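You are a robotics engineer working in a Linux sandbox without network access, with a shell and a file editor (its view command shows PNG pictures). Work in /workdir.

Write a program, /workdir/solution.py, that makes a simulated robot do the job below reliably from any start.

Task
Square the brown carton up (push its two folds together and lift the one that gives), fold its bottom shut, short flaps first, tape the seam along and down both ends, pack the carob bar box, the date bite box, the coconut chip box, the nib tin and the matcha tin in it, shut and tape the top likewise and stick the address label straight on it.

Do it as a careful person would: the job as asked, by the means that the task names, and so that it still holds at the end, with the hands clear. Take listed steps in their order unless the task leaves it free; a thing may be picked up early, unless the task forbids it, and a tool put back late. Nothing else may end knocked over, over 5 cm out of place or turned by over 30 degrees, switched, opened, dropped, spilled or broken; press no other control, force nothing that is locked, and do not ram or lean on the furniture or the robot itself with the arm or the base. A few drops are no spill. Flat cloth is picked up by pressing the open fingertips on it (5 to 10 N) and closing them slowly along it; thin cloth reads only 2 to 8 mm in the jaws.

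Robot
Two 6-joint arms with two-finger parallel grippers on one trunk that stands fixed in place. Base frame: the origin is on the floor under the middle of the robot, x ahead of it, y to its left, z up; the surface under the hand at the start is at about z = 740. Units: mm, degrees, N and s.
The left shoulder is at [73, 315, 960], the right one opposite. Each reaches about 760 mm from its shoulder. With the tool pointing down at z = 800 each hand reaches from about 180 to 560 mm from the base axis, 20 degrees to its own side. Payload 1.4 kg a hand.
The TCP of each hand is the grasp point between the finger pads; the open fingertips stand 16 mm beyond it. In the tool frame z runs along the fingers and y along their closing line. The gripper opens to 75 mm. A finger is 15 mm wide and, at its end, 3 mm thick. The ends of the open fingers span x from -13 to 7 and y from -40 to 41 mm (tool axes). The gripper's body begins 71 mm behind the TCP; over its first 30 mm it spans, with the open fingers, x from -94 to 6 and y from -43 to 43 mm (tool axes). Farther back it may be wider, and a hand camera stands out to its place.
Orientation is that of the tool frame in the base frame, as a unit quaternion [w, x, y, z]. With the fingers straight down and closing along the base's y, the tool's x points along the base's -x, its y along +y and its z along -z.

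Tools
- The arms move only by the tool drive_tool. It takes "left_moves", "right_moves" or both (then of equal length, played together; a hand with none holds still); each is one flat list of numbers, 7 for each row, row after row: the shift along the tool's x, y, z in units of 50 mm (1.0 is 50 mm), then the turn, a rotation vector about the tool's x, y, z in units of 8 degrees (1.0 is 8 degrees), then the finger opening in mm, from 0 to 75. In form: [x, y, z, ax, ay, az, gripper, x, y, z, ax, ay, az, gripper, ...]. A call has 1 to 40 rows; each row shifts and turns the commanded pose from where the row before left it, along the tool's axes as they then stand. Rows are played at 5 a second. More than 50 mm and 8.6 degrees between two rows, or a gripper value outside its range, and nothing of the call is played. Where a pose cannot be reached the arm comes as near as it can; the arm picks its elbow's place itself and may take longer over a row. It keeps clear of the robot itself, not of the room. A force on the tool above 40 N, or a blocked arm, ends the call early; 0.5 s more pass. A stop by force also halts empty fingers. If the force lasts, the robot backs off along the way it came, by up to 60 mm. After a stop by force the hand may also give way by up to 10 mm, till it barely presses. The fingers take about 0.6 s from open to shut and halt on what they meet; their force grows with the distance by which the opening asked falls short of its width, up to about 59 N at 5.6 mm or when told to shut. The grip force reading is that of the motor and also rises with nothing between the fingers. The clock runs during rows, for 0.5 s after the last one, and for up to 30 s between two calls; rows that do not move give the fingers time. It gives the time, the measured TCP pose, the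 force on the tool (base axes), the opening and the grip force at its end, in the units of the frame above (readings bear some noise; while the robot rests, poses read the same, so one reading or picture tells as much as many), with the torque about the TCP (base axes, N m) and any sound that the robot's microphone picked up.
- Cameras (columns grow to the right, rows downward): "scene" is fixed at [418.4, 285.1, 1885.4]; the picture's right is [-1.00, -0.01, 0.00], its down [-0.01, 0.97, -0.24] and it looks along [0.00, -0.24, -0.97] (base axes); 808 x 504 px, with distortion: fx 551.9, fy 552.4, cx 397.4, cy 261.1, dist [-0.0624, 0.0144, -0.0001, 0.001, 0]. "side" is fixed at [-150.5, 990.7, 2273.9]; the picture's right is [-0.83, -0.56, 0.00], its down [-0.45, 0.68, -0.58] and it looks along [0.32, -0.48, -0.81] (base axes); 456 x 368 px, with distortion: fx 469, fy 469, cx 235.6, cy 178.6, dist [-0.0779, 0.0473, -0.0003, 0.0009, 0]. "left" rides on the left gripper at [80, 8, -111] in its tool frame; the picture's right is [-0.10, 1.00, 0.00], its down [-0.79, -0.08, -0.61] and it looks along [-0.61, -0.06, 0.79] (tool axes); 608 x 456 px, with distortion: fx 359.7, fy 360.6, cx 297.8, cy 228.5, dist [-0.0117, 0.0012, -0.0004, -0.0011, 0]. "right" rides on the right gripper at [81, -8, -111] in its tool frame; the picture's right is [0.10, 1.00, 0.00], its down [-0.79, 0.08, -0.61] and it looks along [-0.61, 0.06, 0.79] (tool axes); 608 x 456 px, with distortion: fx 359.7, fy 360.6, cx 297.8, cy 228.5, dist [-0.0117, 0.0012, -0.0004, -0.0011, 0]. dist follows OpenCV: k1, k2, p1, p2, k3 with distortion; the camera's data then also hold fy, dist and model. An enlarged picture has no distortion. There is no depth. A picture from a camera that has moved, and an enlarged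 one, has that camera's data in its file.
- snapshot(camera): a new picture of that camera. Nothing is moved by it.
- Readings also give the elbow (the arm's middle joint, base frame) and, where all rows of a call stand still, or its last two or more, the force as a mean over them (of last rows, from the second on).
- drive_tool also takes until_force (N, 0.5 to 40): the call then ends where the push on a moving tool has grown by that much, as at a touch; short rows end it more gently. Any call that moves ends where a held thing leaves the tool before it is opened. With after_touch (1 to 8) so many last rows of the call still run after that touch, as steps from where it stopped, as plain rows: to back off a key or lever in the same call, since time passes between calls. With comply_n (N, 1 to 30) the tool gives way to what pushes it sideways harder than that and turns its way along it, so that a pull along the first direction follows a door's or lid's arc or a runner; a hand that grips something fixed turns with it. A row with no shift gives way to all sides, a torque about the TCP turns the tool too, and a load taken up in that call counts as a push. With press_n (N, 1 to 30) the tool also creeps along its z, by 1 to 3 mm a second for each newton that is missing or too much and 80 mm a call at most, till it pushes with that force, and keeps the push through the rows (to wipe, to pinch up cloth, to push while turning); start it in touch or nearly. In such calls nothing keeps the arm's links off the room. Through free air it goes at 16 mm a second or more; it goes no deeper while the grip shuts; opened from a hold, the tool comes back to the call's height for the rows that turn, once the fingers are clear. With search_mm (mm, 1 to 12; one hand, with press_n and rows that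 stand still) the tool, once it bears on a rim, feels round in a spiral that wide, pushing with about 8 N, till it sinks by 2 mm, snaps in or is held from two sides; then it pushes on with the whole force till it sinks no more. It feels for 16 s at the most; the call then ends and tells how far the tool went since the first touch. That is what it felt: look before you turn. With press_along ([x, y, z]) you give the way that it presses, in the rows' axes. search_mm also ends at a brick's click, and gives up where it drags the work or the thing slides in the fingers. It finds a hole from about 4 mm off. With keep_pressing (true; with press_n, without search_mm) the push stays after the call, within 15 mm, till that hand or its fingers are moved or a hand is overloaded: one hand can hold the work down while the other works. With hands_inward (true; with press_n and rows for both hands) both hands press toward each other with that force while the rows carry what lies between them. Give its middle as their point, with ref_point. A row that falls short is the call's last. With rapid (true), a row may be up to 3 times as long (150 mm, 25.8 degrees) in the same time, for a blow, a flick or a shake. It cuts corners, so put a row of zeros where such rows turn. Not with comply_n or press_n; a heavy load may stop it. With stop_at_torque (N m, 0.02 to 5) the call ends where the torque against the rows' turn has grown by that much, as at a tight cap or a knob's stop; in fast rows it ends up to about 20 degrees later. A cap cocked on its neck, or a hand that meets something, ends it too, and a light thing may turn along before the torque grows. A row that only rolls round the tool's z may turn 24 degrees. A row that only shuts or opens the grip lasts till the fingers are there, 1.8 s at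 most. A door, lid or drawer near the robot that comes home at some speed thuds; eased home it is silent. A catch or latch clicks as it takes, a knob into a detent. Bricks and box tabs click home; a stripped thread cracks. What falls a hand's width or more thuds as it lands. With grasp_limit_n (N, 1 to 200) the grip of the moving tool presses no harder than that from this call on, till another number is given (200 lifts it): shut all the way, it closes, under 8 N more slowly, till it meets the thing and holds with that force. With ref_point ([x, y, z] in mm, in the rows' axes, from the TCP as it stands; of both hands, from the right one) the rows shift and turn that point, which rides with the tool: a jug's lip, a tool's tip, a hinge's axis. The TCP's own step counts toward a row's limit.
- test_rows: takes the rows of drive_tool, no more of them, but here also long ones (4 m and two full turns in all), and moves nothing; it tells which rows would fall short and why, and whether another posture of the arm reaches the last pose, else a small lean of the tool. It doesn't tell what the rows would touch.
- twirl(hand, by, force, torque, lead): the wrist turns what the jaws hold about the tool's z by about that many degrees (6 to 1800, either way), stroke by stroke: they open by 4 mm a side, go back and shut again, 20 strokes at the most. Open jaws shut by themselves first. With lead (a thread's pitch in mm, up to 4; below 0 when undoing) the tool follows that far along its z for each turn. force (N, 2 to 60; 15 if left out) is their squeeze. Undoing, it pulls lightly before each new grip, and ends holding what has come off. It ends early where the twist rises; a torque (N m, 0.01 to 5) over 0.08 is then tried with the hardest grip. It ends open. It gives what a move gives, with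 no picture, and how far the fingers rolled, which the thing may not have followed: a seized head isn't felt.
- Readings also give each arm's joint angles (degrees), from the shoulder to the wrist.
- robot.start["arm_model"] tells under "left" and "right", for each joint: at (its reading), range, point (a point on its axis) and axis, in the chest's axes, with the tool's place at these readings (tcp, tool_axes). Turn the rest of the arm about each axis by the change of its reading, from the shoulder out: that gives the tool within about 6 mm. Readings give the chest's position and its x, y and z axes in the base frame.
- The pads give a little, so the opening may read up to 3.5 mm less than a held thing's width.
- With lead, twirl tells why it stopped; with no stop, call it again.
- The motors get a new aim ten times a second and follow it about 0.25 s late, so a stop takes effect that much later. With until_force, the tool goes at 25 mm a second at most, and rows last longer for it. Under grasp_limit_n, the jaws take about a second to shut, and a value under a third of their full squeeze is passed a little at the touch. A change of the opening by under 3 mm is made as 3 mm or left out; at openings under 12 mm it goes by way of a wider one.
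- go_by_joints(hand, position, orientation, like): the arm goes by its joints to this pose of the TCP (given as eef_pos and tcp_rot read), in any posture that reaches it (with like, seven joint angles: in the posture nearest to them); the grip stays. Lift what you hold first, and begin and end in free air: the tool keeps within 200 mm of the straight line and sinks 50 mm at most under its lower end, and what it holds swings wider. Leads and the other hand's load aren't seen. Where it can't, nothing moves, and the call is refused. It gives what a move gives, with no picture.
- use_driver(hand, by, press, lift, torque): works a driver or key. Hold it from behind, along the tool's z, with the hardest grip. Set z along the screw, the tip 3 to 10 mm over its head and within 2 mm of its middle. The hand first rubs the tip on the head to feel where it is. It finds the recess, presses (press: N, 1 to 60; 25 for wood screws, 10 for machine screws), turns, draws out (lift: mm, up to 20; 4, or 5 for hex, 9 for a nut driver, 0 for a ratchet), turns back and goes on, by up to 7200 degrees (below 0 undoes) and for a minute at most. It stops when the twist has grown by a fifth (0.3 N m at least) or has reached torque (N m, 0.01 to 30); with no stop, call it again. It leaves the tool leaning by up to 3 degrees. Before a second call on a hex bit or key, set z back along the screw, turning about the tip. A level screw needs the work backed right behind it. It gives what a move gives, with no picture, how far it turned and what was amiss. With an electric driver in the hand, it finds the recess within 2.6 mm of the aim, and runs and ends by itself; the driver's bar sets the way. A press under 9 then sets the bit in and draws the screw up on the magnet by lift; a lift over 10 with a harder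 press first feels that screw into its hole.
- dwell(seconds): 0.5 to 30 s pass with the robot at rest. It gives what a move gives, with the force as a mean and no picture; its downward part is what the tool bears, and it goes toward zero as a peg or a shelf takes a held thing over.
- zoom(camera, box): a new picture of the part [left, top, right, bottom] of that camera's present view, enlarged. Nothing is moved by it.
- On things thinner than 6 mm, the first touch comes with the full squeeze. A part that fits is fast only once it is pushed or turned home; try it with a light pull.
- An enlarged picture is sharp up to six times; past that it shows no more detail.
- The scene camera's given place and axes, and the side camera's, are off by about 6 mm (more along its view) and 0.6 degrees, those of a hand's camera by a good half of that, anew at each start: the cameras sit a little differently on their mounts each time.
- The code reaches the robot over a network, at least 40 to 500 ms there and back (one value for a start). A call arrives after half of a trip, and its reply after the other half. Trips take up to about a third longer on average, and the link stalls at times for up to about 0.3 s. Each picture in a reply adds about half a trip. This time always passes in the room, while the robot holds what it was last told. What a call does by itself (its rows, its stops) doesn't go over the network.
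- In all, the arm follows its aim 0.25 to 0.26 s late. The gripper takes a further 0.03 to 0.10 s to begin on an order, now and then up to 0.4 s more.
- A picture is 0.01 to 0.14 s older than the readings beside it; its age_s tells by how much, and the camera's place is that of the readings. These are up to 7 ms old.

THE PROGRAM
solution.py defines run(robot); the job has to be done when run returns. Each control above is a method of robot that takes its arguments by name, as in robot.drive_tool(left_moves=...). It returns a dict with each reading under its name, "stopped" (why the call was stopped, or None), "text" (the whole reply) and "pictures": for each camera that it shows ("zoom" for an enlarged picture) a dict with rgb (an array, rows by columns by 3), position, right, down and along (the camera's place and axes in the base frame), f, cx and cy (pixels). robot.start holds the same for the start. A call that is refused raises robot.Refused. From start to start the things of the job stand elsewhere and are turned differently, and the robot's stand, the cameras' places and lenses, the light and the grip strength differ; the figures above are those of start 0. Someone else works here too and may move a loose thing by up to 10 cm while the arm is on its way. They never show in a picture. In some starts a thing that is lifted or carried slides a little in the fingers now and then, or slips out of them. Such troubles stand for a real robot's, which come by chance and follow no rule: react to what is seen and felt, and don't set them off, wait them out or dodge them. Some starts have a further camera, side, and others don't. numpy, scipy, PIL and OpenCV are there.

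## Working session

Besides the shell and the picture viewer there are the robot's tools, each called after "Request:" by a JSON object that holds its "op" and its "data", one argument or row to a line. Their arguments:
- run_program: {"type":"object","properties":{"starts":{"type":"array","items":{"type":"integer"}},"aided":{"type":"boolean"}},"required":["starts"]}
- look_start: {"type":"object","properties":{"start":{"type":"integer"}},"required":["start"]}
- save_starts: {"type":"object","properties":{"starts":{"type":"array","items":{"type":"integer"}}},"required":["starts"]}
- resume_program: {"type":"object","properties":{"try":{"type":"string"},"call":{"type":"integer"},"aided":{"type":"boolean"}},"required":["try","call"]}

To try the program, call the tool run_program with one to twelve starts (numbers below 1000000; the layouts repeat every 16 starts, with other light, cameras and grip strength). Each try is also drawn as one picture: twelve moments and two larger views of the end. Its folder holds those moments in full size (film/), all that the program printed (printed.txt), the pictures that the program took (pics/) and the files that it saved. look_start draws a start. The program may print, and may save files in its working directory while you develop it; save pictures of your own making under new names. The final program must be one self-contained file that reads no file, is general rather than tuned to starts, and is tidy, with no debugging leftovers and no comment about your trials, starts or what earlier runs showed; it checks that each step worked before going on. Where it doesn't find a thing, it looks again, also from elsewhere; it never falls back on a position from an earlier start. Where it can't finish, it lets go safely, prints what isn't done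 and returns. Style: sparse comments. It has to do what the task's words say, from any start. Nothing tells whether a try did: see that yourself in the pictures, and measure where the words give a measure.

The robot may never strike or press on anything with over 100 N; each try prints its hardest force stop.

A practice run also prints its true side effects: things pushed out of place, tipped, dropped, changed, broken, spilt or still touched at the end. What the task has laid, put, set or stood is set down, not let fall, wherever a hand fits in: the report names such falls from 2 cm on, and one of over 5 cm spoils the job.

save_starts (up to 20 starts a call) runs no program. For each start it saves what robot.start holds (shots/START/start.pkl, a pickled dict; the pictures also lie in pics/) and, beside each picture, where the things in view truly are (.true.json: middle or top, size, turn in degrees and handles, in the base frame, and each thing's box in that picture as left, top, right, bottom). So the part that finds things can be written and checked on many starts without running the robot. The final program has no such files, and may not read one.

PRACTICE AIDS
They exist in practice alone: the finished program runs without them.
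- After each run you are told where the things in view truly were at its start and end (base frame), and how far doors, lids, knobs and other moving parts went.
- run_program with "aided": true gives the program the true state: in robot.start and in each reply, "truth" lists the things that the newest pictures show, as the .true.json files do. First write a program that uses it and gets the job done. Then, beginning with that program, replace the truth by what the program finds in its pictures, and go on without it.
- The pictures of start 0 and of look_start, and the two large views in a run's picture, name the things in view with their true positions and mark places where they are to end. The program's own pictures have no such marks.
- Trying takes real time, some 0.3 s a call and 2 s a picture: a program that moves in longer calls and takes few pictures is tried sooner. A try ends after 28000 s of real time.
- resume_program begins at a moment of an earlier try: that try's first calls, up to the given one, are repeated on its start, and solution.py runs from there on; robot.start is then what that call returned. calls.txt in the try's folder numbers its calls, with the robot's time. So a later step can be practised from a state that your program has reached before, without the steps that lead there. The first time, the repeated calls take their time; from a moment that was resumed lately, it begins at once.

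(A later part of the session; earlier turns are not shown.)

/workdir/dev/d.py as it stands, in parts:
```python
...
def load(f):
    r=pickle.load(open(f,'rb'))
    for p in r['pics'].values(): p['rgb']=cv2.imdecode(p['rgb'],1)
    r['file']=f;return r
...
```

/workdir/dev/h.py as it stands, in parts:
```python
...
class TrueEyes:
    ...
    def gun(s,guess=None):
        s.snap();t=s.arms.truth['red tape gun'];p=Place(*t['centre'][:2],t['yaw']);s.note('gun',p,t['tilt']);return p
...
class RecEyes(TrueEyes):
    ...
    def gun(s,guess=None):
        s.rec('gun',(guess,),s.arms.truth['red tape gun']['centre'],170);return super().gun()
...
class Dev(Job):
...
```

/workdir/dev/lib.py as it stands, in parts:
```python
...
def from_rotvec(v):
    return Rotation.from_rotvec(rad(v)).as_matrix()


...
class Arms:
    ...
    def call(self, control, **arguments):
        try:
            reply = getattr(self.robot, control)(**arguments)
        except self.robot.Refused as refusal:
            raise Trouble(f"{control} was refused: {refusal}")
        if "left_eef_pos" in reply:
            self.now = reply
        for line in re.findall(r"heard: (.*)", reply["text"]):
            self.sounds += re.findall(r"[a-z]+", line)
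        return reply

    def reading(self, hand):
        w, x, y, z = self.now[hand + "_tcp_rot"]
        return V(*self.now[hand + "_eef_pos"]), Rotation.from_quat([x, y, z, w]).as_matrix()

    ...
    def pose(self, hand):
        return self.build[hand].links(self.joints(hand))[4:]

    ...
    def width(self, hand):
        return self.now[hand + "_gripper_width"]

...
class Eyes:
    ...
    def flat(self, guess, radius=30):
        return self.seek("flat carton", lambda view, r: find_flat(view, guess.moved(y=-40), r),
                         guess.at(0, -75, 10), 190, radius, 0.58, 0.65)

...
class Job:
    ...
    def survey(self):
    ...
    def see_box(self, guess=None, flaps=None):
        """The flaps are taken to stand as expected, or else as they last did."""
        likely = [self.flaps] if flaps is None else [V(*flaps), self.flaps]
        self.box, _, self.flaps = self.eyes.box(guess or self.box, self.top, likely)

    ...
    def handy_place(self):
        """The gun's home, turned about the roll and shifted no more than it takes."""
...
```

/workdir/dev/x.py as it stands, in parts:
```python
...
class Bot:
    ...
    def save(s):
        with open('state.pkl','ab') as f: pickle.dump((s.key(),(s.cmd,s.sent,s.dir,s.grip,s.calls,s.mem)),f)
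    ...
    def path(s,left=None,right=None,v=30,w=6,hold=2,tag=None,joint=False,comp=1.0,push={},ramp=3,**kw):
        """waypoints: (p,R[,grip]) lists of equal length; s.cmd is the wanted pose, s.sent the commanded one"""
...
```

```bash
cd /workdir; ls -la --time-style=full-iso runs/177_start145 runs/176_start145; python - <<'E'
from PIL import Image,ImageDraw
W,H=640,480
fs=['p_zoom.png','p_side.png','p_right.png','p_left.png']
M=Image.new('RGB',(W*2,H*2))
for i,f in enumerate(fs):
    im=Image.open('/workdir/runs/177_start145/'+f).convert('RGB').resize((W,H));ImageDraw.Draw(im).text((4,4),f,fill='yellow');M.paste(im,(i%2*W,i//2*H))
M.save('pics/m.png')
E
```

```text
runs/176_start145:
total 2052
drwxr-xr-x   4 agent agent    4096 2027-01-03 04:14:50.509671771 +0000 .
drwxr-xr-x 268 agent agent   12288 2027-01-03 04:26:40.181639900 +0000 ..
-rw-r--r--   1 agent agent    5975 1970-01-01 00:00:00.000000000 +0000 calls.txt
drwxr-xr-x   2 agent agent    4096 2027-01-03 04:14:50.497671771 +0000 film
-rw-r--r--   1 agent agent 1531978 1970-01-01 00:00:00.000000000 +0000 film.png
-rw-r--r--   1 agent agent  522271 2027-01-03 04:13:58.629674100 +0000 p_scene.png
drwxr-xr-x   2 agent agent    4096 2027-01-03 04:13:58.322414646 +0000 pics
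-rw-r--r--   1 agent agent    1143 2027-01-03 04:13:58.629674100 +0000 printed.txt
-rw-r--r--   1 agent agent     899 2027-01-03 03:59:16.797772776 +0000 solution.py

runs/177_start145:
total 2884
drwxr-xr-x   4 agent agent   4096 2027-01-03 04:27:49.849636771 +0000 .
drwxr-xr-x 268 agent agent  12288 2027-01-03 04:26:40.181639900 +0000 ..
-rw-r--r--   1 agent agent   6055 1970-01-01 00:00:00.000000000 +0000 calls.txt
drwxr-xr-x   2 agent agent   4096 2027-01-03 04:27:49.833636772 +0000 film
-rw-r--r--   1 agent agent 930670 1970-01-01 00:00:00.000000000 +0000 film.png
-rw-r--r--   1 agent agent 305889 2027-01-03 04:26:53.377639307 +0000 p_left.png
-rw-r--r--   1 agent agent 340764 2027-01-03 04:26:55.937639192 +0000 p_right.png
-rw-r--r--   1 agent agent 521855 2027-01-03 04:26:46.037639637 +0000 p_scene.png
-rw-r--r--   1 agent agent 262389 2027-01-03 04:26:51.089639410 +0000 p_side.png
-rw-r--r--   1 agent agent 536381 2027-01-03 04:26:48.725639516 +0000 p_zoom.png
drwxr-xr-x   2 agent agent   4096 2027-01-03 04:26:55.674725496 +0000 pics
-rw-r--r--   1 agent agent   1171 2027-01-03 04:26:46.037639637 +0000 printed.txt
-rw-r--r--   1 agent agent    903 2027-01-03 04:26:40.191815892 +0000 solution.py
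```

View /workdir/pics/m.png

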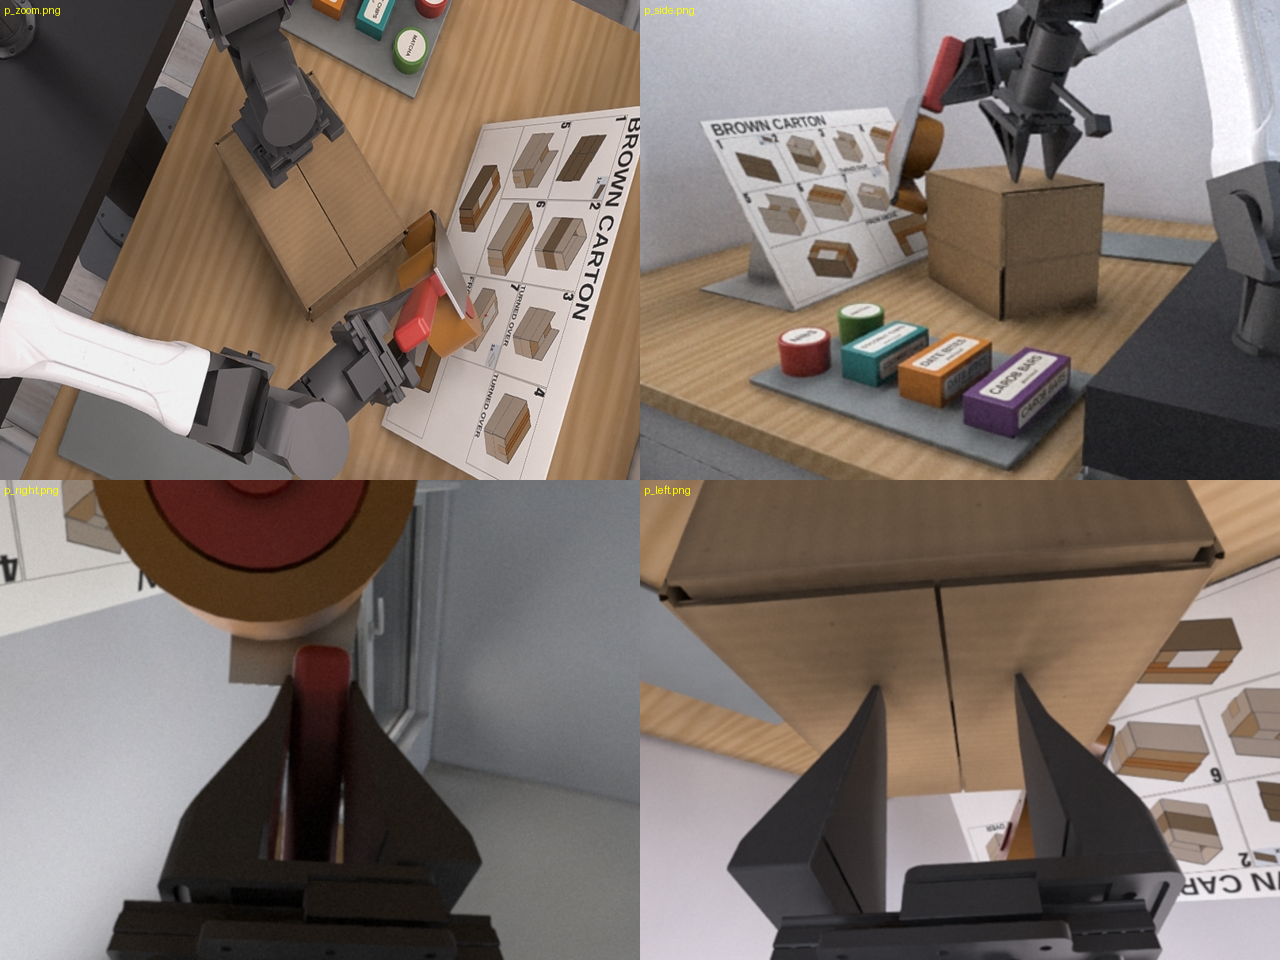

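```bash
cd /workdir; cat runs/175_start145/pics/297_right.json; echo; cat runs/175_start145/pics/267_zoom.json; echo; ls runs/177_start145/pics runs/175_start144/pics | tr '\n' ' '; sed -n 60,176p src/a_geometry.py; cat src/c1_view.py; cat dev/q1.py dev/d.py
```

```text
{"position": [424.2, -329.8, 929.8], "right": [0.8014, -0.598, -0.0118], "down": [-0.5051, -0.6871, 0.5224], "along": [-0.3205, -0.4127, -0.8526], "f": 359.7, "cx": 297.8, "cy": 228.5, "fy": 360.6, "dist": [-0.0117, 0.0012, -0.0004, -0.0011, 0], "model": "radial", "age_s": 0.025}
{"position": [533.1, -202.7, 1790.2], "right": [0.9098, 0.4151, 0.0], "down": [0.4037, -0.8847, -0.2332], "along": [-0.0968, 0.2122, -0.9724], "f": 1263.9, "cx": 414.7, "cy": 235.2, "age_s": 0.094}
runs/175_start144/pics: 000_left.json 000_left.png 000_right.json 000_right.png 000_scene.json 000_scene.png 000_side.json 000_side.png 004_zoom.json 004_zoom.png 005_zoom.json 005_zoom.png 007_zoom.json 007_zoom.png 008_zoom.json 008_zoom.png 009_zoom.json 009_zoom.png 010_zoom.json 010_zoom.png 012_zoom.json 012_zoom.png 013_zoom.json 013_zoom.png 014_zoom.json 014_zoom.png 015_zoom.json 015_zoom.png 016_zoom.json 016_zoom.png 017_zoom.json 017_zoom.png 018_zoom.json 018_zoom.png 019_zoom.json 019_zoom.png 023_left.json 023_left.png 025_left.json 025_left.png 028_left.json 028_left.png 030_left.json 030_left.png 033_left.json 033_left.png 035_left.json 035_left.png 038_left.json 038_left.png 040_left.json 040_left.png 043_left.json 043_left.png 045_left.json 045_left.png 053_right.json 053_right.png 055_right.json 055_right.png 058_right.json 058_right.png 060_right.json 060_right.png 063_right.json 063_right.png 065_right.json 065_right.png 067_right.json 067_right.png 070_right.json 070_right.png 072_right.json 072_right.png 074_right.json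 074_right.png 080_zoom.json 080_zoom.png 081_scene.json 081_scene.png 082_zoom.json 082_zoom.png 083_zoom.json 083_zoom.png 085_zoom.json 085_zoom.png 086_zoom.json 086_zoom.png 103_zoom.json 103_zoom.png 129_zoom.json 129_zoom.png 130_zoom.json 130_zoom.png 132_zoom.json 132_zoom.png 135_right.json 135_right.png 141_zoom.json 141_zoom.png  runs/177_start145/pics: 320_scene.json 320_scene.png 321_zoom.json 321_zoom.png 322_side.json 322_side.png 323_left.json 323_left.png 324_right.json 324_right.png 
def heading(v):
    return deg(np.arctan2(v[1], v[0]))


class Place:
    """A level frame on the table. A carton's seam runs along its y."""

    def __init__(self, x, y, yaw):
        self.origin, self.yaw, self.axes = V(x, y, TABLE), float(yaw), rz(yaw)

    def numbers(self):
        return V(*self.origin[:2], self.yaw)

    def at(self, x, y, z):
        return self.origin + self.axes @ V(x, y, z)

    def local(self, p):
        return (p - self.origin) @ self.axes

    def tip(self, x, y, z, attitude, grip=None):
        """Waypoint that puts the fingertips at a point of this frame."""
        R = self.axes @ attitude
        return self.at(x, y, z) - 16 * R[:, 2], R, grip

    def moved(self, x=0, y=0, yaw=0):
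        return Place(*self.at(x, y, 0)[:2], self.yaw + yaw)

    def towards(self, other, k):
        return Place(*(self.origin + k * (other.origin - self.origin))[:2], self.yaw + k * (other.yaw - self.yaw))

    def near(self, other, mm, degrees):
        return np.linalg.norm(self.origin - other.origin) < mm and abs(self.yaw - other.yaw) < degrees


def shoulder(hand):
    return V(60, 300 * SIDE[hand], 960)


def ik(hand, p, R):
    """Joint angles for a TCP pose and their least margin to a limit, in degrees."""
    s = SIDE[hand]
    w = p - R @ V(44, 0, 166.3) - shoulder(hand)
    yaw = heading(w)
    N = rz(-yaw) @ R @ DOWN
    lean = deg(np.arcsin(np.clip(-N[1, 2], -1, 1)))
    pitch = deg(np.arctan2(N[0, 2], N[2, 2]))
    roll = deg(np.arctan2(N[1, 0], N[1, 1]))
    r = np.hypot(w[0], w[1]) - 20 + 74 * np.sin(rad(pitch))
    h = w[2] + 74 * np.cos(rad(pitch))
    span = np.hypot(r, h)
    d = np.clip(span, 20, 516.2)
    q2 = deg(np.arctan2(r, h) - np.arccos((d * d + 264 ** 2 - 252.24 ** 2) / (2 * 264 * d)))
    q3 = deg(np.arccos((d * d - 264 ** 2 - 252.24 ** 2) / (2 * 264 * 252.24))) + 13.76
    q = V(-s * yaw, q2, q3, wrap(pitch + 180 - q2 - q3), 90 + s * lean, s * roll)
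    return q, min(np.min(q - LOW), np.min(HIGH - q), (512 - span) / 1.5)


def links(hand, q):
    """Shoulder, elbow, wrist pitch, wrist centre, TCP and tool axes for joint angles."""
    s = SIDE[hand]
    Z = rz(-s * q[0])
    a = shoulder(hand) + Z @ V(20, 0, 0)
    b = a + Z @ ry(q[1]) @ V(0, 0, 264)
    c = b + Z @ ry(q[1] + q[2] - 90) @ V(245, 0, 60)
    P = Z @ ry(q[1] + q[2] + q[3] - 180)
    w = c + P @ V(0, 0, -74)
    R = P @ rx(s * (q[4] - 90)) @ rz(s * q[5]) @ DOWN
    return a, b, c, w, w + R @ V(44, 0, 166.3), R


def jacobian(hand, q):
    """TCP shift (m) and turn for one radian of each joint."""
    p, R = links(hand, q)[4:]
    J = np.zeros((6, 6))
    for i in range(6):
        p1, R1 = links(hand, q + 0.01 * np.eye(6)[i])[4:]
        D = R1 @ R.T
        J[:, i] = np.r_[(p1 - p) / 1000, D[2, 1], D[0, 2], D[1, 0]] / rad(0.01)
    return J


def sag(hand, q):
    """Degrees by which the links give under their own weight, unseen by the readings."""
    a, b, c, w, p, R = links(hand, q)
    pitch, centre = rz(-SIDE[hand] * q[0])[:, 1], p + R @ V(-25, 0, -110)
    lean = SIDE[hand] * np.cross(pitch, (c - w) / 74)
    terms = ((pitch, centre - a + 1.5 * ((b + c) / 2 - a)), (pitch, centre - b + 0.75 * (c - b)), (pitch, centre - c), (lean, centre - w))
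    torque = [0.0098 * (axis[1] * lever[0] - axis[0] * lever[1]) for axis, lever in terms]
    return V(0, *torque, 0) * V(0, 0.08, 0.05, 0.6, 1.3, 0)


class Build:
    """How an arm departs from its readings: joint zeros, the base's shift and turn, the camera's shift and turn."""
    SPREAD = np.repeat([3, 3, 15, 2, 2.5, 0.3], 3)

    def __init__(self, hand, numbers=np.zeros(18)):
        self.hand, self.numbers, self.pivot = hand, numbers, shoulder(hand)
        self.zeros, self.shift, self.turn = numbers[:6], numbers[6:9], from_rotvec(numbers[9:12])
        self.camera_shift, self.camera_turn = numbers[12:15], from_rotvec(numbers[15:])

    def links(self, q):
        *points, R = links(self.hand, q + self.zeros + sag(self.hand, q))
        return *(self.pivot + self.shift + (points - self.pivot) @ self.turn.T), self.turn @ R

    def joints(self, p, R):
        q = ik(self.hand, self.pivot + (p - self.shift - self.pivot) @ self.turn, self.turn.T @ R)[0] - self.zeros
        return q - sag(self.hand, q)

    def camera(self, q, position, axes):
        """True place of the hand's camera from the place that is given."""
        (p0, R0), (p, R) = links(self.hand, q)[4:], self.links(q)[4:]
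        return p + R @ ((position - p0) @ R0 + self.camera_shift), R @ R0.T @ axes @ self.camera_turn


def margin(hand, waypoints):
    return min(ik(hand, *w[:2])[1] for w in waypoints)


class View:
    """A picture with its camera."""

    def __init__(self, picture):
        self.rgb = picture["rgb"]
        self.size = V(*self.rgb.shape[1::-1])
        self.position, self.axes = V(*picture["position"]), V(picture["right"], picture["down"], picture["along"]).T
        self.given = self.position, self.axes
        self.focal, self.centre = V(picture["f"], picture.get("fy") or picture["f"]), V(picture["cx"], picture["cy"])
        self.dist = np.zeros(5) if picture.get("dist") is None else V(*picture["dist"])
        r, g, b = np.log(self.rgb.astype(np.float32) + 6).transpose(2, 0, 1)
        self.colour = np.dstack([(r + g + b) / 3, r - b, 2 * g - r - b])  # brightness, warmth, greenness
        warmth, greenness = cv2.blur(self.colour[..., 1:], (3, 3)).transpose(2, 0, 1)
        brown = (warmth > 0.3) & (np.abs(greenness) < 0.35)
        self.wood = np.median(warmth[brown]) if brown.any() else 0.6
        self.brown = (warmth > 0.5 * self.wood) & (np.abs(greenness - 0.1) < 0.4)
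        grey = cv2.morphologyEx((warmth < 0.5 * self.wood).astype(np.uint8), cv2.MORPH_OPEN, np.ones((13, 13)))
        self.clear = 1 - cv2.dilate(grey, np.ones((9, 9))).astype(np.float32)  # away from grey things
        self.near_brown = cv2.dilate(self.brown.astype(np.float32), np.ones((7, 7)))
        self.open = np.ones_like(self.clear)  # not behind the robot

    def project(self, points):
        d = (np.asarray(points, float) - self.position) @ self.axes
        x, y = np.moveaxis(d[..., :2] / np.maximum(d[..., 2:], 1), -1, 0)
        k1, k2, p1, p2, k3 = self.dist
        r = np.minimum(x * x + y * y, 2)
        g = 1 + r * (k1 + r * (k2 + r * k3))
        return self.centre + self.focal * np.stack([x * g + 2 * p1 * x * y + p2 * (r + 2 * x * x),
                                                    y * g + 2 * p2 * x * y + p1 * (r + 2 * y * y)], -1)

    def scale(self, point):
        """Pixels to a millimetre."""
        return self.focal[0] / np.maximum((point - self.position) @ self.axes[:, 2], 1)

    def inside(self, pixels, border=0):
        return np.all((pixels >= border) & (pixels <= self.size - 1 - border), -1)

    def sample(self, image, pixels):
        flat = pixels.reshape(len(pixels), -1, 2).astype(np.float32)
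        values = cv2.remap(image, flat, None, cv2.INTER_LINEAR, borderMode=cv2.BORDER_REPLICATE)
        return values.reshape(pixels.shape[:-1] + image.shape[2:])

    def hide(self, corners):
        outline = np.clip(self.project(corners), -3000, 3000).astype(np.int32)
        cv2.fillConvexPoly(self.open, cv2.convexHull(outline), 0)

    def cover(self, chain, opening, own=False):
        """Marks what an arm hides; of its own arm a hand's camera sees only the gripper."""
        p, R = chain[4:]
        w = opening / 2
        solids = [[(x, s * y, z) for xs, ys, z in (((-9, 8), (w - 1, w + 5), 18), ((-94, 8), (w - 3, w + 30), -68)) for x in xs for y in ys]
                  for s in (1, -1)] + [[(x, y, z) for x in (-94, 10) for y in (-48, 48) for z in (-68, -95)]]
        for solid in solids:
            corners = p + V(*solid) @ R.T
            if own or self.scale(corners).max() < 5:
                self.hide(corners)
        for centre, radius in [] if own else spheres(chain):
            if self.scale(centre) < 5:
                u, v = np.clip(self.project(centre), -3000, 3000)
                cv2.circle(self.open, (int(u), int(v)), int(radius * self.scale(centre)), 0, -1)
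        self.clear *= self.open

    def hue(self, angle, least, span):
        """How strongly each pixel has the colour that lies at this angle from warm towards green."""
        along, across = (self.colour[..., 1:] @ rz(angle)[:2, :2].astype(np.float32)).transpose(2, 0, 1)
        return np.clip((along - np.abs(across) - least) / span, 0, 1)

    def plan(self, image, centre, half, step):
        """The image as it lies on the level plane through centre; rows run along y, columns along x."""
        ticks = np.arange(-(half // step), half // step + 1) * step
        pixels = self.project(centre + np.stack([*np.meshgrid(ticks, ticks), np.zeros((len(ticks),) * 2)], -1))
        blur = max(1, round(step * self.scale(centre)))
        return self.sample(cv2.blur(image, (blur | 1, blur | 1)), pixels), self.sample(self.open, pixels) * self.inside(pixels)


def spheres(chain):
    a, b, c, w, p, R = chain
    stations = (a, b, c, w, p + R @ V(-44, 0, -105))
    return [(point, 48) for line in zip(stations, stations[1:]) for point in np.linspace(*line, 8)] + [
        (p + R @ V(x, 0, -115), 22) for x in (20, 50, 80)]


def block(xs, ys, zs):
    return V(*[(x, y, z) for x in xs for y in ys for z in zs])


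def drum(x, y, radius, zs):
    return V(*[(x + radius * np.cos(a), y + radius * np.sin(a), z) for a in rad(np.arange(0, 360, 15)) for z in zs])


class Pattern:
    """Convex solids that stand out in an image, less their holes, which do not; both within the outline count."""

    def __init__(self, solids, holes=(), border=6, doubt=0.3):
        self.solids, self.holes, self.border, self.doubt = solids, holes, border, doubt
        corners = np.vstack(solids)
        self.height, self.radius = corners[:, 2].max(), np.hypot(*corners[:, :2].T).max() + border

    def stencil(self, view, place, step):
        centre, outlines = place.at(0, 0, self.height), []
        for solid in (*self.solids, *self.holes):
            ray = place.origin + solid @ place.axes.T - view.position
            outlines.append((view.position + ray * (centre[2] - view.position[2]) / ray[:, 2:] - centre)[:, :2] / step)
        n = int(min(max(np.abs(o).max() for o in outlines) + self.border / step + 2, 2 * self.radius / step))
        inner = np.zeros((2 * n + 1,) * 2, np.uint8)
        for i, outline in enumerate(outlines):
            hull = cv2.convexHull(np.round((outline + n) * 8).astype(np.int32))
            cv2.fillConvexPoly(inner, hull, 1 if i < len(self.solids) else 2, shift=3)
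        near = cv2.distanceTransform((inner == 0).astype(np.uint8), cv2.DIST_L2, 3) <= self.border / step
        return (inner == 1).astype(np.float32), (near & (inner != 1)).astype(np.float32)

    def search(self, view, image, guess, radius, turns, step):
        """Best place within radius of the guess, and its contrast from 0 to 1."""
        values, known = view.plan(image, guess.at(0, 0, self.height), radius + 1.3 * self.radius, step)
        known = known.astype(np.float32)
        n, k, best = len(known) // 2, int(radius // step), (-9, guess)
        window = (slice(n - k, n + k + 1),) * 2
        for turn in turns:
            means = []
            for zone, unseen in zip(self.stencil(view, guess.moved(yaw=turn), step), (0.45, 0.4)):
                total, seen = (cv2.filter2D(a, -1, zone / zone.sum(), borderType=cv2.BORDER_CONSTANT)[window]
                               for a in (values * known, known))
                means.append((total + self.doubt * unseen * (1 - seen)) / (seen + self.doubt * (1 - seen)))
            score = means[0] - means[1]
            row, column = np.unravel_index(np.argmax(score), score.shape)
            if score[row, column] > best[0]:
                best = score[row, column], Place(*guess.origin[:2] + step * V(column - k, row - k), guess.yaw + turn)
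        return best[::-1]

    def find(self, view, image, guess, radius, degrees):
        for radius, degrees, step, pitch in ((radius, degrees, 2 if radius < 200 else 3, 200 / self.radius),
                                             (12, min(degrees, 7), 1, 70 / self.radius)):
            guess, score = self.search(view, image, guess, radius, grid((degrees, pitch))[:, 0], step)
        return guess, score


def pieces(lines, length=25):
    """Cuts lines (start, end, width) into short pieces. A width above zero means a dark line, else an edge."""
    ends, widths = [], []
    for a, b, width in lines:
        points = np.linspace(a, b, max(1, round(np.linalg.norm(np.subtract(b, a)) / length)) + 1)
        ends += zip(points, points[1:])
        widths += [width] * (len(points) - 1)
    return np.array(ends), V(*widths)


class Match:
    """How strongly a picture shows each piece of a model, at each distance across it. Model maps numbers to pieces.

    Without a list of the pieces that are shown, the model lies flat, and grey things are taken to hide it.
    """

    def __init__(self, view, model, widths, numbers, reach, shown=None):
        ends = model(numbers)
        uv = view.project(ends)
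        along = uv[:, 1] - uv[:, 0]
        length = np.linalg.norm(along, axis=1)
        self.normal = along[:, ::-1] * V(1, -1) / np.maximum(length, 1e-6)[:, None]
        self.middle, self.reach = uv.mean(1), reach
        self.slope = np.stack([np.sum((view.project(model(numbers + d)).mean(1) - self.middle) * self.normal, 1) / 0.1
                               for d in 0.1 * np.eye(len(numbers))], 1)
        self.offsets = np.arange(-reach, reach + 1)
        grid = (uv[:, 0, None, None] + np.linspace(0.06, 0.94, 20)[:, None] * along[:, None, None]
                + self.offsets[:, None, None] * self.normal[:, None, None])
        profile = view.sample(view.colour, grid).mean(2)
        sharp, soft = (ndimage.gaussian_filter1d(profile, sigma, axis=1, order=1) for sigma in (0.8, 2.5))
        strength = np.maximum(np.linalg.norm(sharp * V(1, 2, 2), axis=2) - np.linalg.norm(soft * V(1, 2, 2), axis=2), 0)
        strength /= strength + 0.008
        for i in np.flatnonzero(widths):
            sigma = np.clip(0.45 * widths[i] * view.scale(ends[i, 0]), 1, 6)
            dark = np.maximum(ndimage.gaussian_filter1d(profile[i, :, 0], sigma, order=2, truncate=5) * sigma ** 2, 0)
            strength[i] = (dark / (dark + 0.015) if widths[i] < 5 else 3 * dark ** 2 / (dark ** 2 + 0.15 ** 2))
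        mask, shown = (view.clear, True) if shown is None else (view.open, shown)
        self.seen = (view.sample(mask, grid) * view.inside(grid)).min(2) * ((length > 6) & shown)[:, None]
        self.strength = strength * self.seen * view.sample(view.near_brown, grid).mean(2)

    def at(self, changes, table):
        index = np.clip(np.round(changes @ self.slope.T).astype(int) + self.reach, 0, 2 * self.reach)
        return table[np.arange(len(table)), index]

    def best(self, changes, blur):
        table = ndimage.gaussian_filter1d(ndimage.maximum_filter1d(self.strength, 2 * int(blur) + 1, axis=1), blur, axis=1)
        return changes[np.argmax(self.at(changes, table).sum(-1))]

    def targets(self, change, sigma):
        """For each piece the distance of the nearest edge, and the trust in it."""
        weight = self.strength ** 3 * np.exp(-0.5 * ((self.offsets - (self.slope @ change)[:, None]) / sigma) ** 2)
        total = weight.sum(1)
        return weight @ self.offsets / (total + 1e-9), total / (total + 0.25)

    def refine(self, spread, lead, sigmas):
        """Change of the numbers that fits best; spread is their uncertainty, lead what they have moved already."""
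        change = np.zeros(len(spread))
        for sigma in sigmas:
            target, trust = self.targets(change, sigma)
            J = self.slope * trust[:, None] / 4
            change = np.linalg.solve(J.T @ self.slope + np.diag(spread ** -2.0), J.T @ target - lead / spread ** 2)
        return change

    def score(self):
        near = slice(self.reach - 2, self.reach + 3)
        seen = self.seen[:, self.reach]
        return np.minimum(self.strength[:, near].max(1), 1) @ seen / max(seen.sum(), 12)


def grid(*axes):
    """All changes within the given (limit, step) pairs."""
    steps = [np.arange(-(limit // step), limit // step + 1) * step for limit, step in axes]
    return np.stack(np.meshgrid(*steps), -1).reshape(-1, len(axes))


def flat_lines():
    def height(y):
        return np.interp(y, [-40, 110], [12.6, 7.2])

    lines = [((-47, 110), (47, 110), 0), ((-51, -260), (51, -260), 0), ((-47, -40), (47, -40), 3)]
    for s in (1, -1):
        lines += [((47 * s, 107), (122 * s, 107), 0), ((51 * s, -257), (126 * s, -257), 0), ((51 * s, -40), (122 * s, -40), 6),
                  ((122 * s, -37), (122 * s, 107), 0), ((126 * s, -257), (126 * s, -43), 0),
                  ((47 * s, -37), (47 * s, 107), 3), ((50.7 * s, -257), (50.7 * s, -43), 3)]
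    return pieces([(V(*a, height(a[1])), V(*b, height(b[1])), width) for a, b, width in lines])


FLAT_ENDS, FLAT_WIDTHS = flat_lines()
from d import *
def job(run,call):
    for k,v in states('/workdir/runs/'+run):
        d=pickle.loads(v)
        if d[1].get('calls',0)>=call: break
    j=Job.__new__(Job);j.__dict__.update(d[0]);j.arms=Arms.__new__(Arms);j.arms.__dict__.update(d[1])
    j.room=pickle.load(open('/workdir/rooms/%s.pkl'%j.tag,'rb'))[0]
    return j
if __name__=='__main__':
    j=job('171_start91',470);print(j.wall,j.gun,j.gun_home,j.off)
    print(j.arms.build['right'].numbers)
    for place in (j.gun,Place(-11,-529,-18)):
      for lean in (0,10,18,25,32):
        o=[]
        for pitch in (18,6,-6,-16):
            p,R,_=j.at_gun(place,TURN_GRIP,rx(lean)@ry(-pitch)@DOWN,0)
            pts=(*links("right", ik("right", p, R)[0])[2:4], p + R @ V(90, 0, -120))
            pm,Rm=links('right',j.arms.build['right'].joints(p,R))[4:]
            o.append(f"{I(j.wall.local(V(*pts))[:,1]-(78,78,25))}|o{off_platform(p,R):.0f}/{off_platform(pm,Rm):.0f} m{ik('right',p,R)[1]:.0f}")
        print(place,lean,'  '.join(o),I(pm-p),I(rotvec(Rm@R.T)))
"""offline data helpers"""
import sys;sys.path.insert(0,'/workdir/dev')
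from h import *
def load(f):
    r=pickle.load(open(f,'rb'))
    for p in r['pics'].values(): p['rgb']=cv2.imdecode(p['rgb'],1)
    r['file']=f;return r
def sheet(ims,cols,w,out='/workdir/pics/m.png',names=None):
    ims=[cv2.resize(i,(w,round(i.shape[0]*w/i.shape[1])),interpolation=cv2.INTER_AREA) for i in ims];h=max(i.shape[0] for i in ims)
    W=np.zeros((-(-len(ims)//cols)*h,cols*w,3),np.uint8)
    for k,i in enumerate(ims):
        W[k//cols*h:k//cols*h+i.shape[0],k%cols*w:k%cols*w+w]=i
        if names: cv2.putText(W,str(names[k]),(k%cols*w+3,k//cols*h+13),0,.45,(255,255,0),1,cv2.LINE_AA)
    Image.fromarray(W).save(out)
def true_flat(T):
    """precise flat pose from all listed parts"""
    M={'brown carton':(0,0),'front top flap':(89,0),'front bottom flap':(-89,0),'back wall':(0,-150),'back top flap':(89,-150),'back bottom flap':(-89,-150),
       'left wall':(0,35.2),'left top flap':(85,35.2),'left bottom flap':(-85,35.2),'right wall':(0,-185),'right top flap':(85,-185),'right bottom flap':(-85,-185)}
    ks=[k for k in M if k in T];A=np.array([complex(*M[k]) for k in ks]);B=np.array([complex(*T[k]['centre'][:2]) for k in ks])
    r=np.sum((B-B.mean())*np.conj(A-A.mean()));r/=abs(r);o=B.mean()-r*A.mean()
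    return Place(o.real,o.imag,deg(np.angle(r)))
def draw(img,c,segs,col=(0,255,0)):
    for a,b in segs:
        P=np.linspace(a,b,12)
        if ((P-c['position'])@c['along']).min()<20: continue
        cv2.polylines(img,[np.round(project(c,P)*8).astype(np.int32)],False,col,1,cv2.LINE_AA,3)
    return img
def ortho(c,F,z,xr,yr,k,step=20):
    y,x=np.meshgrid(np.arange(yr[1],yr[0],-1/k),np.arange(xr[1],xr[0],-1/k))
    P=np.stack([x,y,0*x+z],-1)@F.axes.T+F.origin
    uv=project(c,P).astype(np.float32);im=cv2.remap(c['rgb'],uv[...,0],uv[...,1],cv2.INTER_CUBIC)
    for v in range(yr[0],yr[1],step): u=min(im.shape[1]-1,int((yr[1]-v)*k));cv2.putText(im,str(v),(u-10,10),0,.35,(255,255,255));im[12:20,u]=255
    for v in range(xr[0],xr[1],step): u=min(im.shape[0]-1,int((xr[1]-v)*k));cv2.putText(im,str(v),(12,u+4),0,.35,(255,255,255));im[u,:10]=255
    return im
def true_view(c,r):
    """camera data shifted so that the flat carton lies at its true place"""
    F=true_flat(r['truth']);v=View(c);W=FLAT_ENDS@F.axes.T+F.origin;o=F.origin
    def model(n): return (W-o)@rz(n[2]).T*(1+n[3]/100)+o+V(n[0],n[1],0)
    n=np.zeros(4);n=n+Match(v,model,FLAT_WIDTHS,n,60).best(grid((30,1),(30,1),(1.5,.5),(0,1)),2)
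    for _ in range(2): n=n+Match(v,model,FLAT_WIDTHS,n,10).refine(V(20,20,2,2),n,(3,2,1.5,1.5))
    return n,o

def reload(f):
    r=pickle.load(open(f,'rb'));w=r['view'];rgb=cv2.imdecode(r['rgb'],1)
    v=View(dict(rgb=rgb,position=w['position'],right=w['axes'][:,0],down=w['axes'][:,1],along=w['axes'][:,2],f=w['focal'][0],fy=w['focal'][1],cx=w['centre'][0],cy=w['centre'][1],dist=w['dist']))
    v.open=np.unpackbits(r['open'])[:v.open.size].reshape(v.open.shape).astype(np.float32);v.clear*=v.open;return v,r

def overlay(v,r,found=None):
    f=found or r['found'];im=v.rgb.copy()
    so=Solid(v,lying,f[0],[f[1]]) if len(f)==2 else Solid(v,lambda s,*a:standing(r['top'],s,a),f[0],[f[1],*f[2]])
    F,E,_=so.placed(so.n)
    for e in v.project(E[unhidden(v.position,E.mean(1),F)]): cv2.line(im,*np.round(e).astype(int).tolist(),(0,255,0),1,cv2.LINE_AA)
    return im,so

def states(run):
    out=[]
    with open(run+'/state2.pkl','rb') as fh:
        try:
            while 1: out.append(pickle.load(fh))
        except EOFError: pass
    return out
```

```bash
cd /workdir/dev; cat > replay.py <<'E'
"""rebuilds a job's state from the pictures of a final-build run"""
from d import *
import json,os
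def pic(f):
    p=json.load(open(f[:-4]+'.json'));p['rgb']=np.array(Image.open(f).convert('RGB'));return p
def mount(f,p,q):
    c=json.load(open(f));R=Rotation.from_quat([*q[1:],q[0]]).as_matrix()
    return (V(*c['position'])-p)@R,R.T@V(c['right'],c['down'],c['along']).T
M={'right':mount('/workdir/runs/177_start145/pics/324_right.json',V(608.9,-86,1020.5),[0.526,-0.309,0.696,0.378]),
   'left':mount('/workdir/runs/177_start145/pics/323_left.json',V(389.4,10.8,938),[0.232,0.286,0.926,-0.079])}
class Fake:
    class Refused(Exception):pass
    def __init__(s,run):
        F=sorted(glob.glob(f'/workdir/runs/{run}/pics/*.png'));s.F=[f for f in F if '/000_' not in f]
        P={f.split('_')[-1][:-4]:pic(f) for f in F if '/000_' in f};s.pose={};s.w={h:75 for h in SIDE}
        for h in SIDE:s.by(h,P[h])
        s.start=s.reply(P)
    def by(s,h,c):
        R=Rotation.from_matrix(V(c['right'],c['down'],c['along']).T@M[h][1].T).as_matrix();s.pose[h]=V(*c['position'])-R@M[h][0],R
    def reply(s,P={}):
        r=dict(pictures=P,text='',stopped=None,time_s=0)
        for h in SIDE:
            x,y,z,w=Rotation.from_matrix(s.pose[h][1]).as_quat();r.update({h+'_eef_pos':s.pose[h][0],h+'_tcp_rot':[w,x,y,z],h+'_gripper_width':s.w[h]})
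        return r
    def drive_tool(s,**k):
        for h in SIDE:
            for r in np.reshape(k.get(h+'_moves',[]),(-1,7)):
                p,R=s.pose[h];s.pose[h]=p+R@r[:3]*50,R@from_rotvec(r[3:6]*8);s.w[h]=r[6]
        return s.reply()
    def go_by_joints(s,hand,position,orientation):
        s.pose[hand]=V(*position),Rotation.from_quat([*orientation[1:],orientation[0]]).as_matrix();return s.reply()
    def snapshot(s,camera,name=None):
        f=s.F.pop(0);assert (name or camera) in f,(f,camera);p=pic(f)
        if camera in SIDE:s.by(camera,p)
        return s.reply({name or camera:p})
    def zoom(s,camera,box):return s.snapshot(camera,'zoom')
    def skip(s,n): s.F=[f for f in s.F if int(os.path.basename(f)[:3])>=n]
def keep(j,name):
    v=[{k:x for k,x in o.__dict__.items() if k not in('arms','eyes','robot','now','job','quiet','cams','note','last','move')} for o in(j,j.arms,j.eyes)]
    pickle.dump(v,open(f'/workdir/rooms/{name}.pkl','wb'))
if __name__=='__main__':
    run=sys.argv[1];os.makedirs('/tmp/'+run,exist_ok=True);os.chdir('/tmp/'+run)
    r=Fake(run);j=Dev(r);j.quiet=('saw',);j.survey();print(r.F[0],j.box,j.gun)
    if '144' in run: j.box=j.eyes.flat(j.box,90)
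    else:
        r.skip(267);j.see_box(j.tape_at,[47,47,86,86]);r.skip(291);j.gun=j.eyes.gun(j.handy_place())
    print(j.box,j.gun,j.flaps);keep(j,run)
E
(python replay.py 175_start144 & python replay.py 175_start145; wait) 2>&1 | tail -30
cd ..; for r in runs/173_start*; do echo $r $(grep -h -E " (lag|over) |opened|STOP" $r/log.txt | grep -v slide | head -8| cut -c1-90| tr '\n' ';'); done
```

```text
#59 ## 
#61 ## 
#62 build right 10 0,0,1,-2,-3,0,-5,-10,0,0,-1,0,0,-2,3,0,0,0
#62 build right 10 0,0,1,-2,-3,0,-5,-11,0,0,-1,0,0,-2,3,0,0,0
#69 places 383,-572,-1 388,-8,13 439,-20,60 290,349,1020 251,-341,1020
/workdir/runs/175_start145/pics/104_zoom.png 407,39,-21 388,-340,15
#71 ## 
Traceback (most recent call last):
  File "/workdir/dev/replay.py", line 46, in <module>
    r.skip(267);j.see_box(j.tape_at,[47,47,86,86]);r.skip(291);j.gun=j.eyes.gun(j.handy_place())
                                                                                ~~~~~~~~~~~~~^^
  File "/workdir/dev/lib.py", line 1792, in handy_place
    if self.handy(place, 1):
       ~~~~~~~~~~^^^^^^^^^^
  File "/workdir/dev/lib.py", line 1785, in handy
    return 0 < roll < 113 - 6 * spare and self.has_room(place, TAPE_GRIP, TAPE_HAND, spare)
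                                          ~~~~~~~~~~~~~^^^^^^^^^^^^^^^^^^^^^^^^^^^^^^^^^^^^
  File "/workdir/dev/lib.py", line 1764, in has_room
    and not self.arms.meets_robot("right", [self.at_gun(nearer, spot, attitude, up, GUN_OPENING) for up in (120, 45, 0)]))
            ~~~~~~~~~~~~~~~~~~~~~^^^^^^^^^^^^^^^^^^^^^^^^^^^^^^^^^^^^^^^^^^^^^^^^^^^^^^^^^^^^^^^^^^^^^^^^^^^^^^^^^^^^^^^^
  File "/workdir/dev/lib.py", line 296, in meets_robot
    return "would meet" in self.call("test_rows", **{hand + "_moves": rows})["text"]
                           ~~~~~~~~~^^^^^^^^^^^^^^^^^^^^^^^^^^^^^^^^^^^^^^^^
  File "/workdir/dev/h.py", line 34, in call
    s.calls+=1;r=super().call(control,**kw);s.take(r)
                 ~~~~~~~~~~~~^^^^^^^^^^^^^^
  File "/workdir/dev/lib.py", line 212, in call
    reply = getattr(self.robot, control)(**arguments)
            ~~~~~~~^^^^^^^^^^^^^^^^^^^^^
AttributeError: 'Fake' object has no attribute 'test_rows'
runs/173_start107 #321 lag 18,51,-13;#341 lag 4,11,-3;#344 over -7,117,1 -13,-56,99;#351 saw opened carton scene 377,-89,-7 92 0.89 err 1,-3,-1 true l92 b0 - l1 -;#481 STOP stopped in row 2 (right hand): the force on the tool passed its limit at 40 N (t;#483 STOP stopped in row 4 (right hand): the held thing left the tool; the commanded pose ;
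runs/173_start110 #264 lag 17,52,-17;#284 lag 4,13,-6;#287 over -4,117,0 -12,-59,102;#294 saw opened carton scene 365,-146,-11 90 0.82 err 1,2,0 true l92 b0 f0 l0 r0;
runs/173_start115 #93 lag 3,13,-7;#96 over -4,118,1 -12,-58,101;#103 saw opened carton scene 433,73,9 90 0.85 err 1,2,0 true l92 b0 - l1 -;#149 STOP stopped in row 5 (left hand): the held thing left the tool; the commanded pose i;
runs/173_start116 #80 lag -2,50,-21;#100 lag 0,8,-5;#103 over -16,124,-4 -9,-55,101;#110 saw opened carton scene 414,-93,13 93 0.82 err 3,-5,0 true l92 b-1 f0 l1 r0;
runs/173_start117 #106 lag 7,17,-6;#109 over -5,111,0 -13,-62,101;#116 saw opened carton scene 374,4,-4 92 0.85 err 0,-3,0 true l92 b0 - l1 -;#406 STOP stopped in row 8 (left hand): the held thing left the tool; the commanded pose i;
runs/173_start121 #93 lag 6,16,-6;#96 over -2,114,2 -14,-61,101;#103 saw opened carton scene 381,-36,-12 92 0.83 err 0,-4,0 true l92 b0 - l1 r0;
runs/173_start123 #373 lag 19,54,-14;#389 STOP stopped in row 7 (left hand): the force on the tool passed its limit at 40 N (th;#423 lag 4,11,-4;#426 over -4,117,3 -12,-56,103;#433 saw opened carton scene 370,-89,-11 90 0.81 err -1,0,0 true l92 b0 f0 l0 r0;#544 STOP stopped in row 1 (right hand): the force on the tool passed its limit at 40 N (t;
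runs/173_start126 #278 lag 9,20,-6;#281 over -4,118,-2 -11,-56,102;#288 saw opened carton scene 359,-150,-4 93 0.85 err -2,-7,0 true l92 b0 f1 l0 r0;#511 STOP stopped in row 7 (left hand): the held thing left the tool; the commanded pose i;
runs/173_start127 #145 lag 5,51,-17;#165 lag 2,12,-5;#168 over -7,118,4 -11,-57,103;#175 saw opened carton scene 397,-4,15 92 0.79 err 2,-4,0 true l92 b0 - l1 -;
runs/173_start139 #332 STOP stopped in row 3 (left hand): the force on the tool passed its limit at 40 N (th;#374 STOP stopped in row 7 (left hand): the force on the tool passed its limit at 40 N (th;#404 STOP stopped in row 7 (left hand): the force on the tool passed its limit at 40 N (th;#434 STOP stopped in row 7 (left hand): the force on the tool passed its limit at 40 N (th;#468 lag 5,16,-4;#471 over -6,117,2 -13,-58,101;#478 saw opened carton scene 371,-95,-11 90 0.84 err -3,4,1 true l92 b0 - l1 -;#617 STOP stopped in row 4 (right hand): the held thing left the tool; the commanded pose ;
runs/173_start142 #301 lag 16,51,-15;#321 lag 3,12,-4;#324 over -11,118,-2 -12,-58,101;#331 saw opened carton scene 367,-127,-7 91 0.79 err 1,-3,-1 true l92 b-1 - l1 r0;
runs/173_start72 #100 lag 6,15,-6;#103 over -3,113,0 -12,-60,102;#110 saw opened carton scene 425,-35,-6 92 0.82 err 0,-5,0 true l92 b0 f0 l0 r0;
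```

```bash
cd /workdir; python - <<'E'
from PIL import Image,ImageDraw
W,H=640,400
fs=['film/09_187s.png','film/10_209s.png','pics/103_zoom.png','pics/129_zoom.png','pics/132_zoom.png','pics/135_right.png']
M=Image.new('RGB',(W*3,H*2))
for i,f in enumerate(fs):
    im=Image.open('/workdir/runs/175_start144/'+f).convert('RGB').resize((W,H));ImageDraw.Draw(im).text((4,4),f,fill='yellow');M.paste(im,(i%3*W,i//3*H))
M.save('pics/m.png')
E
```

```text
(no output)
```

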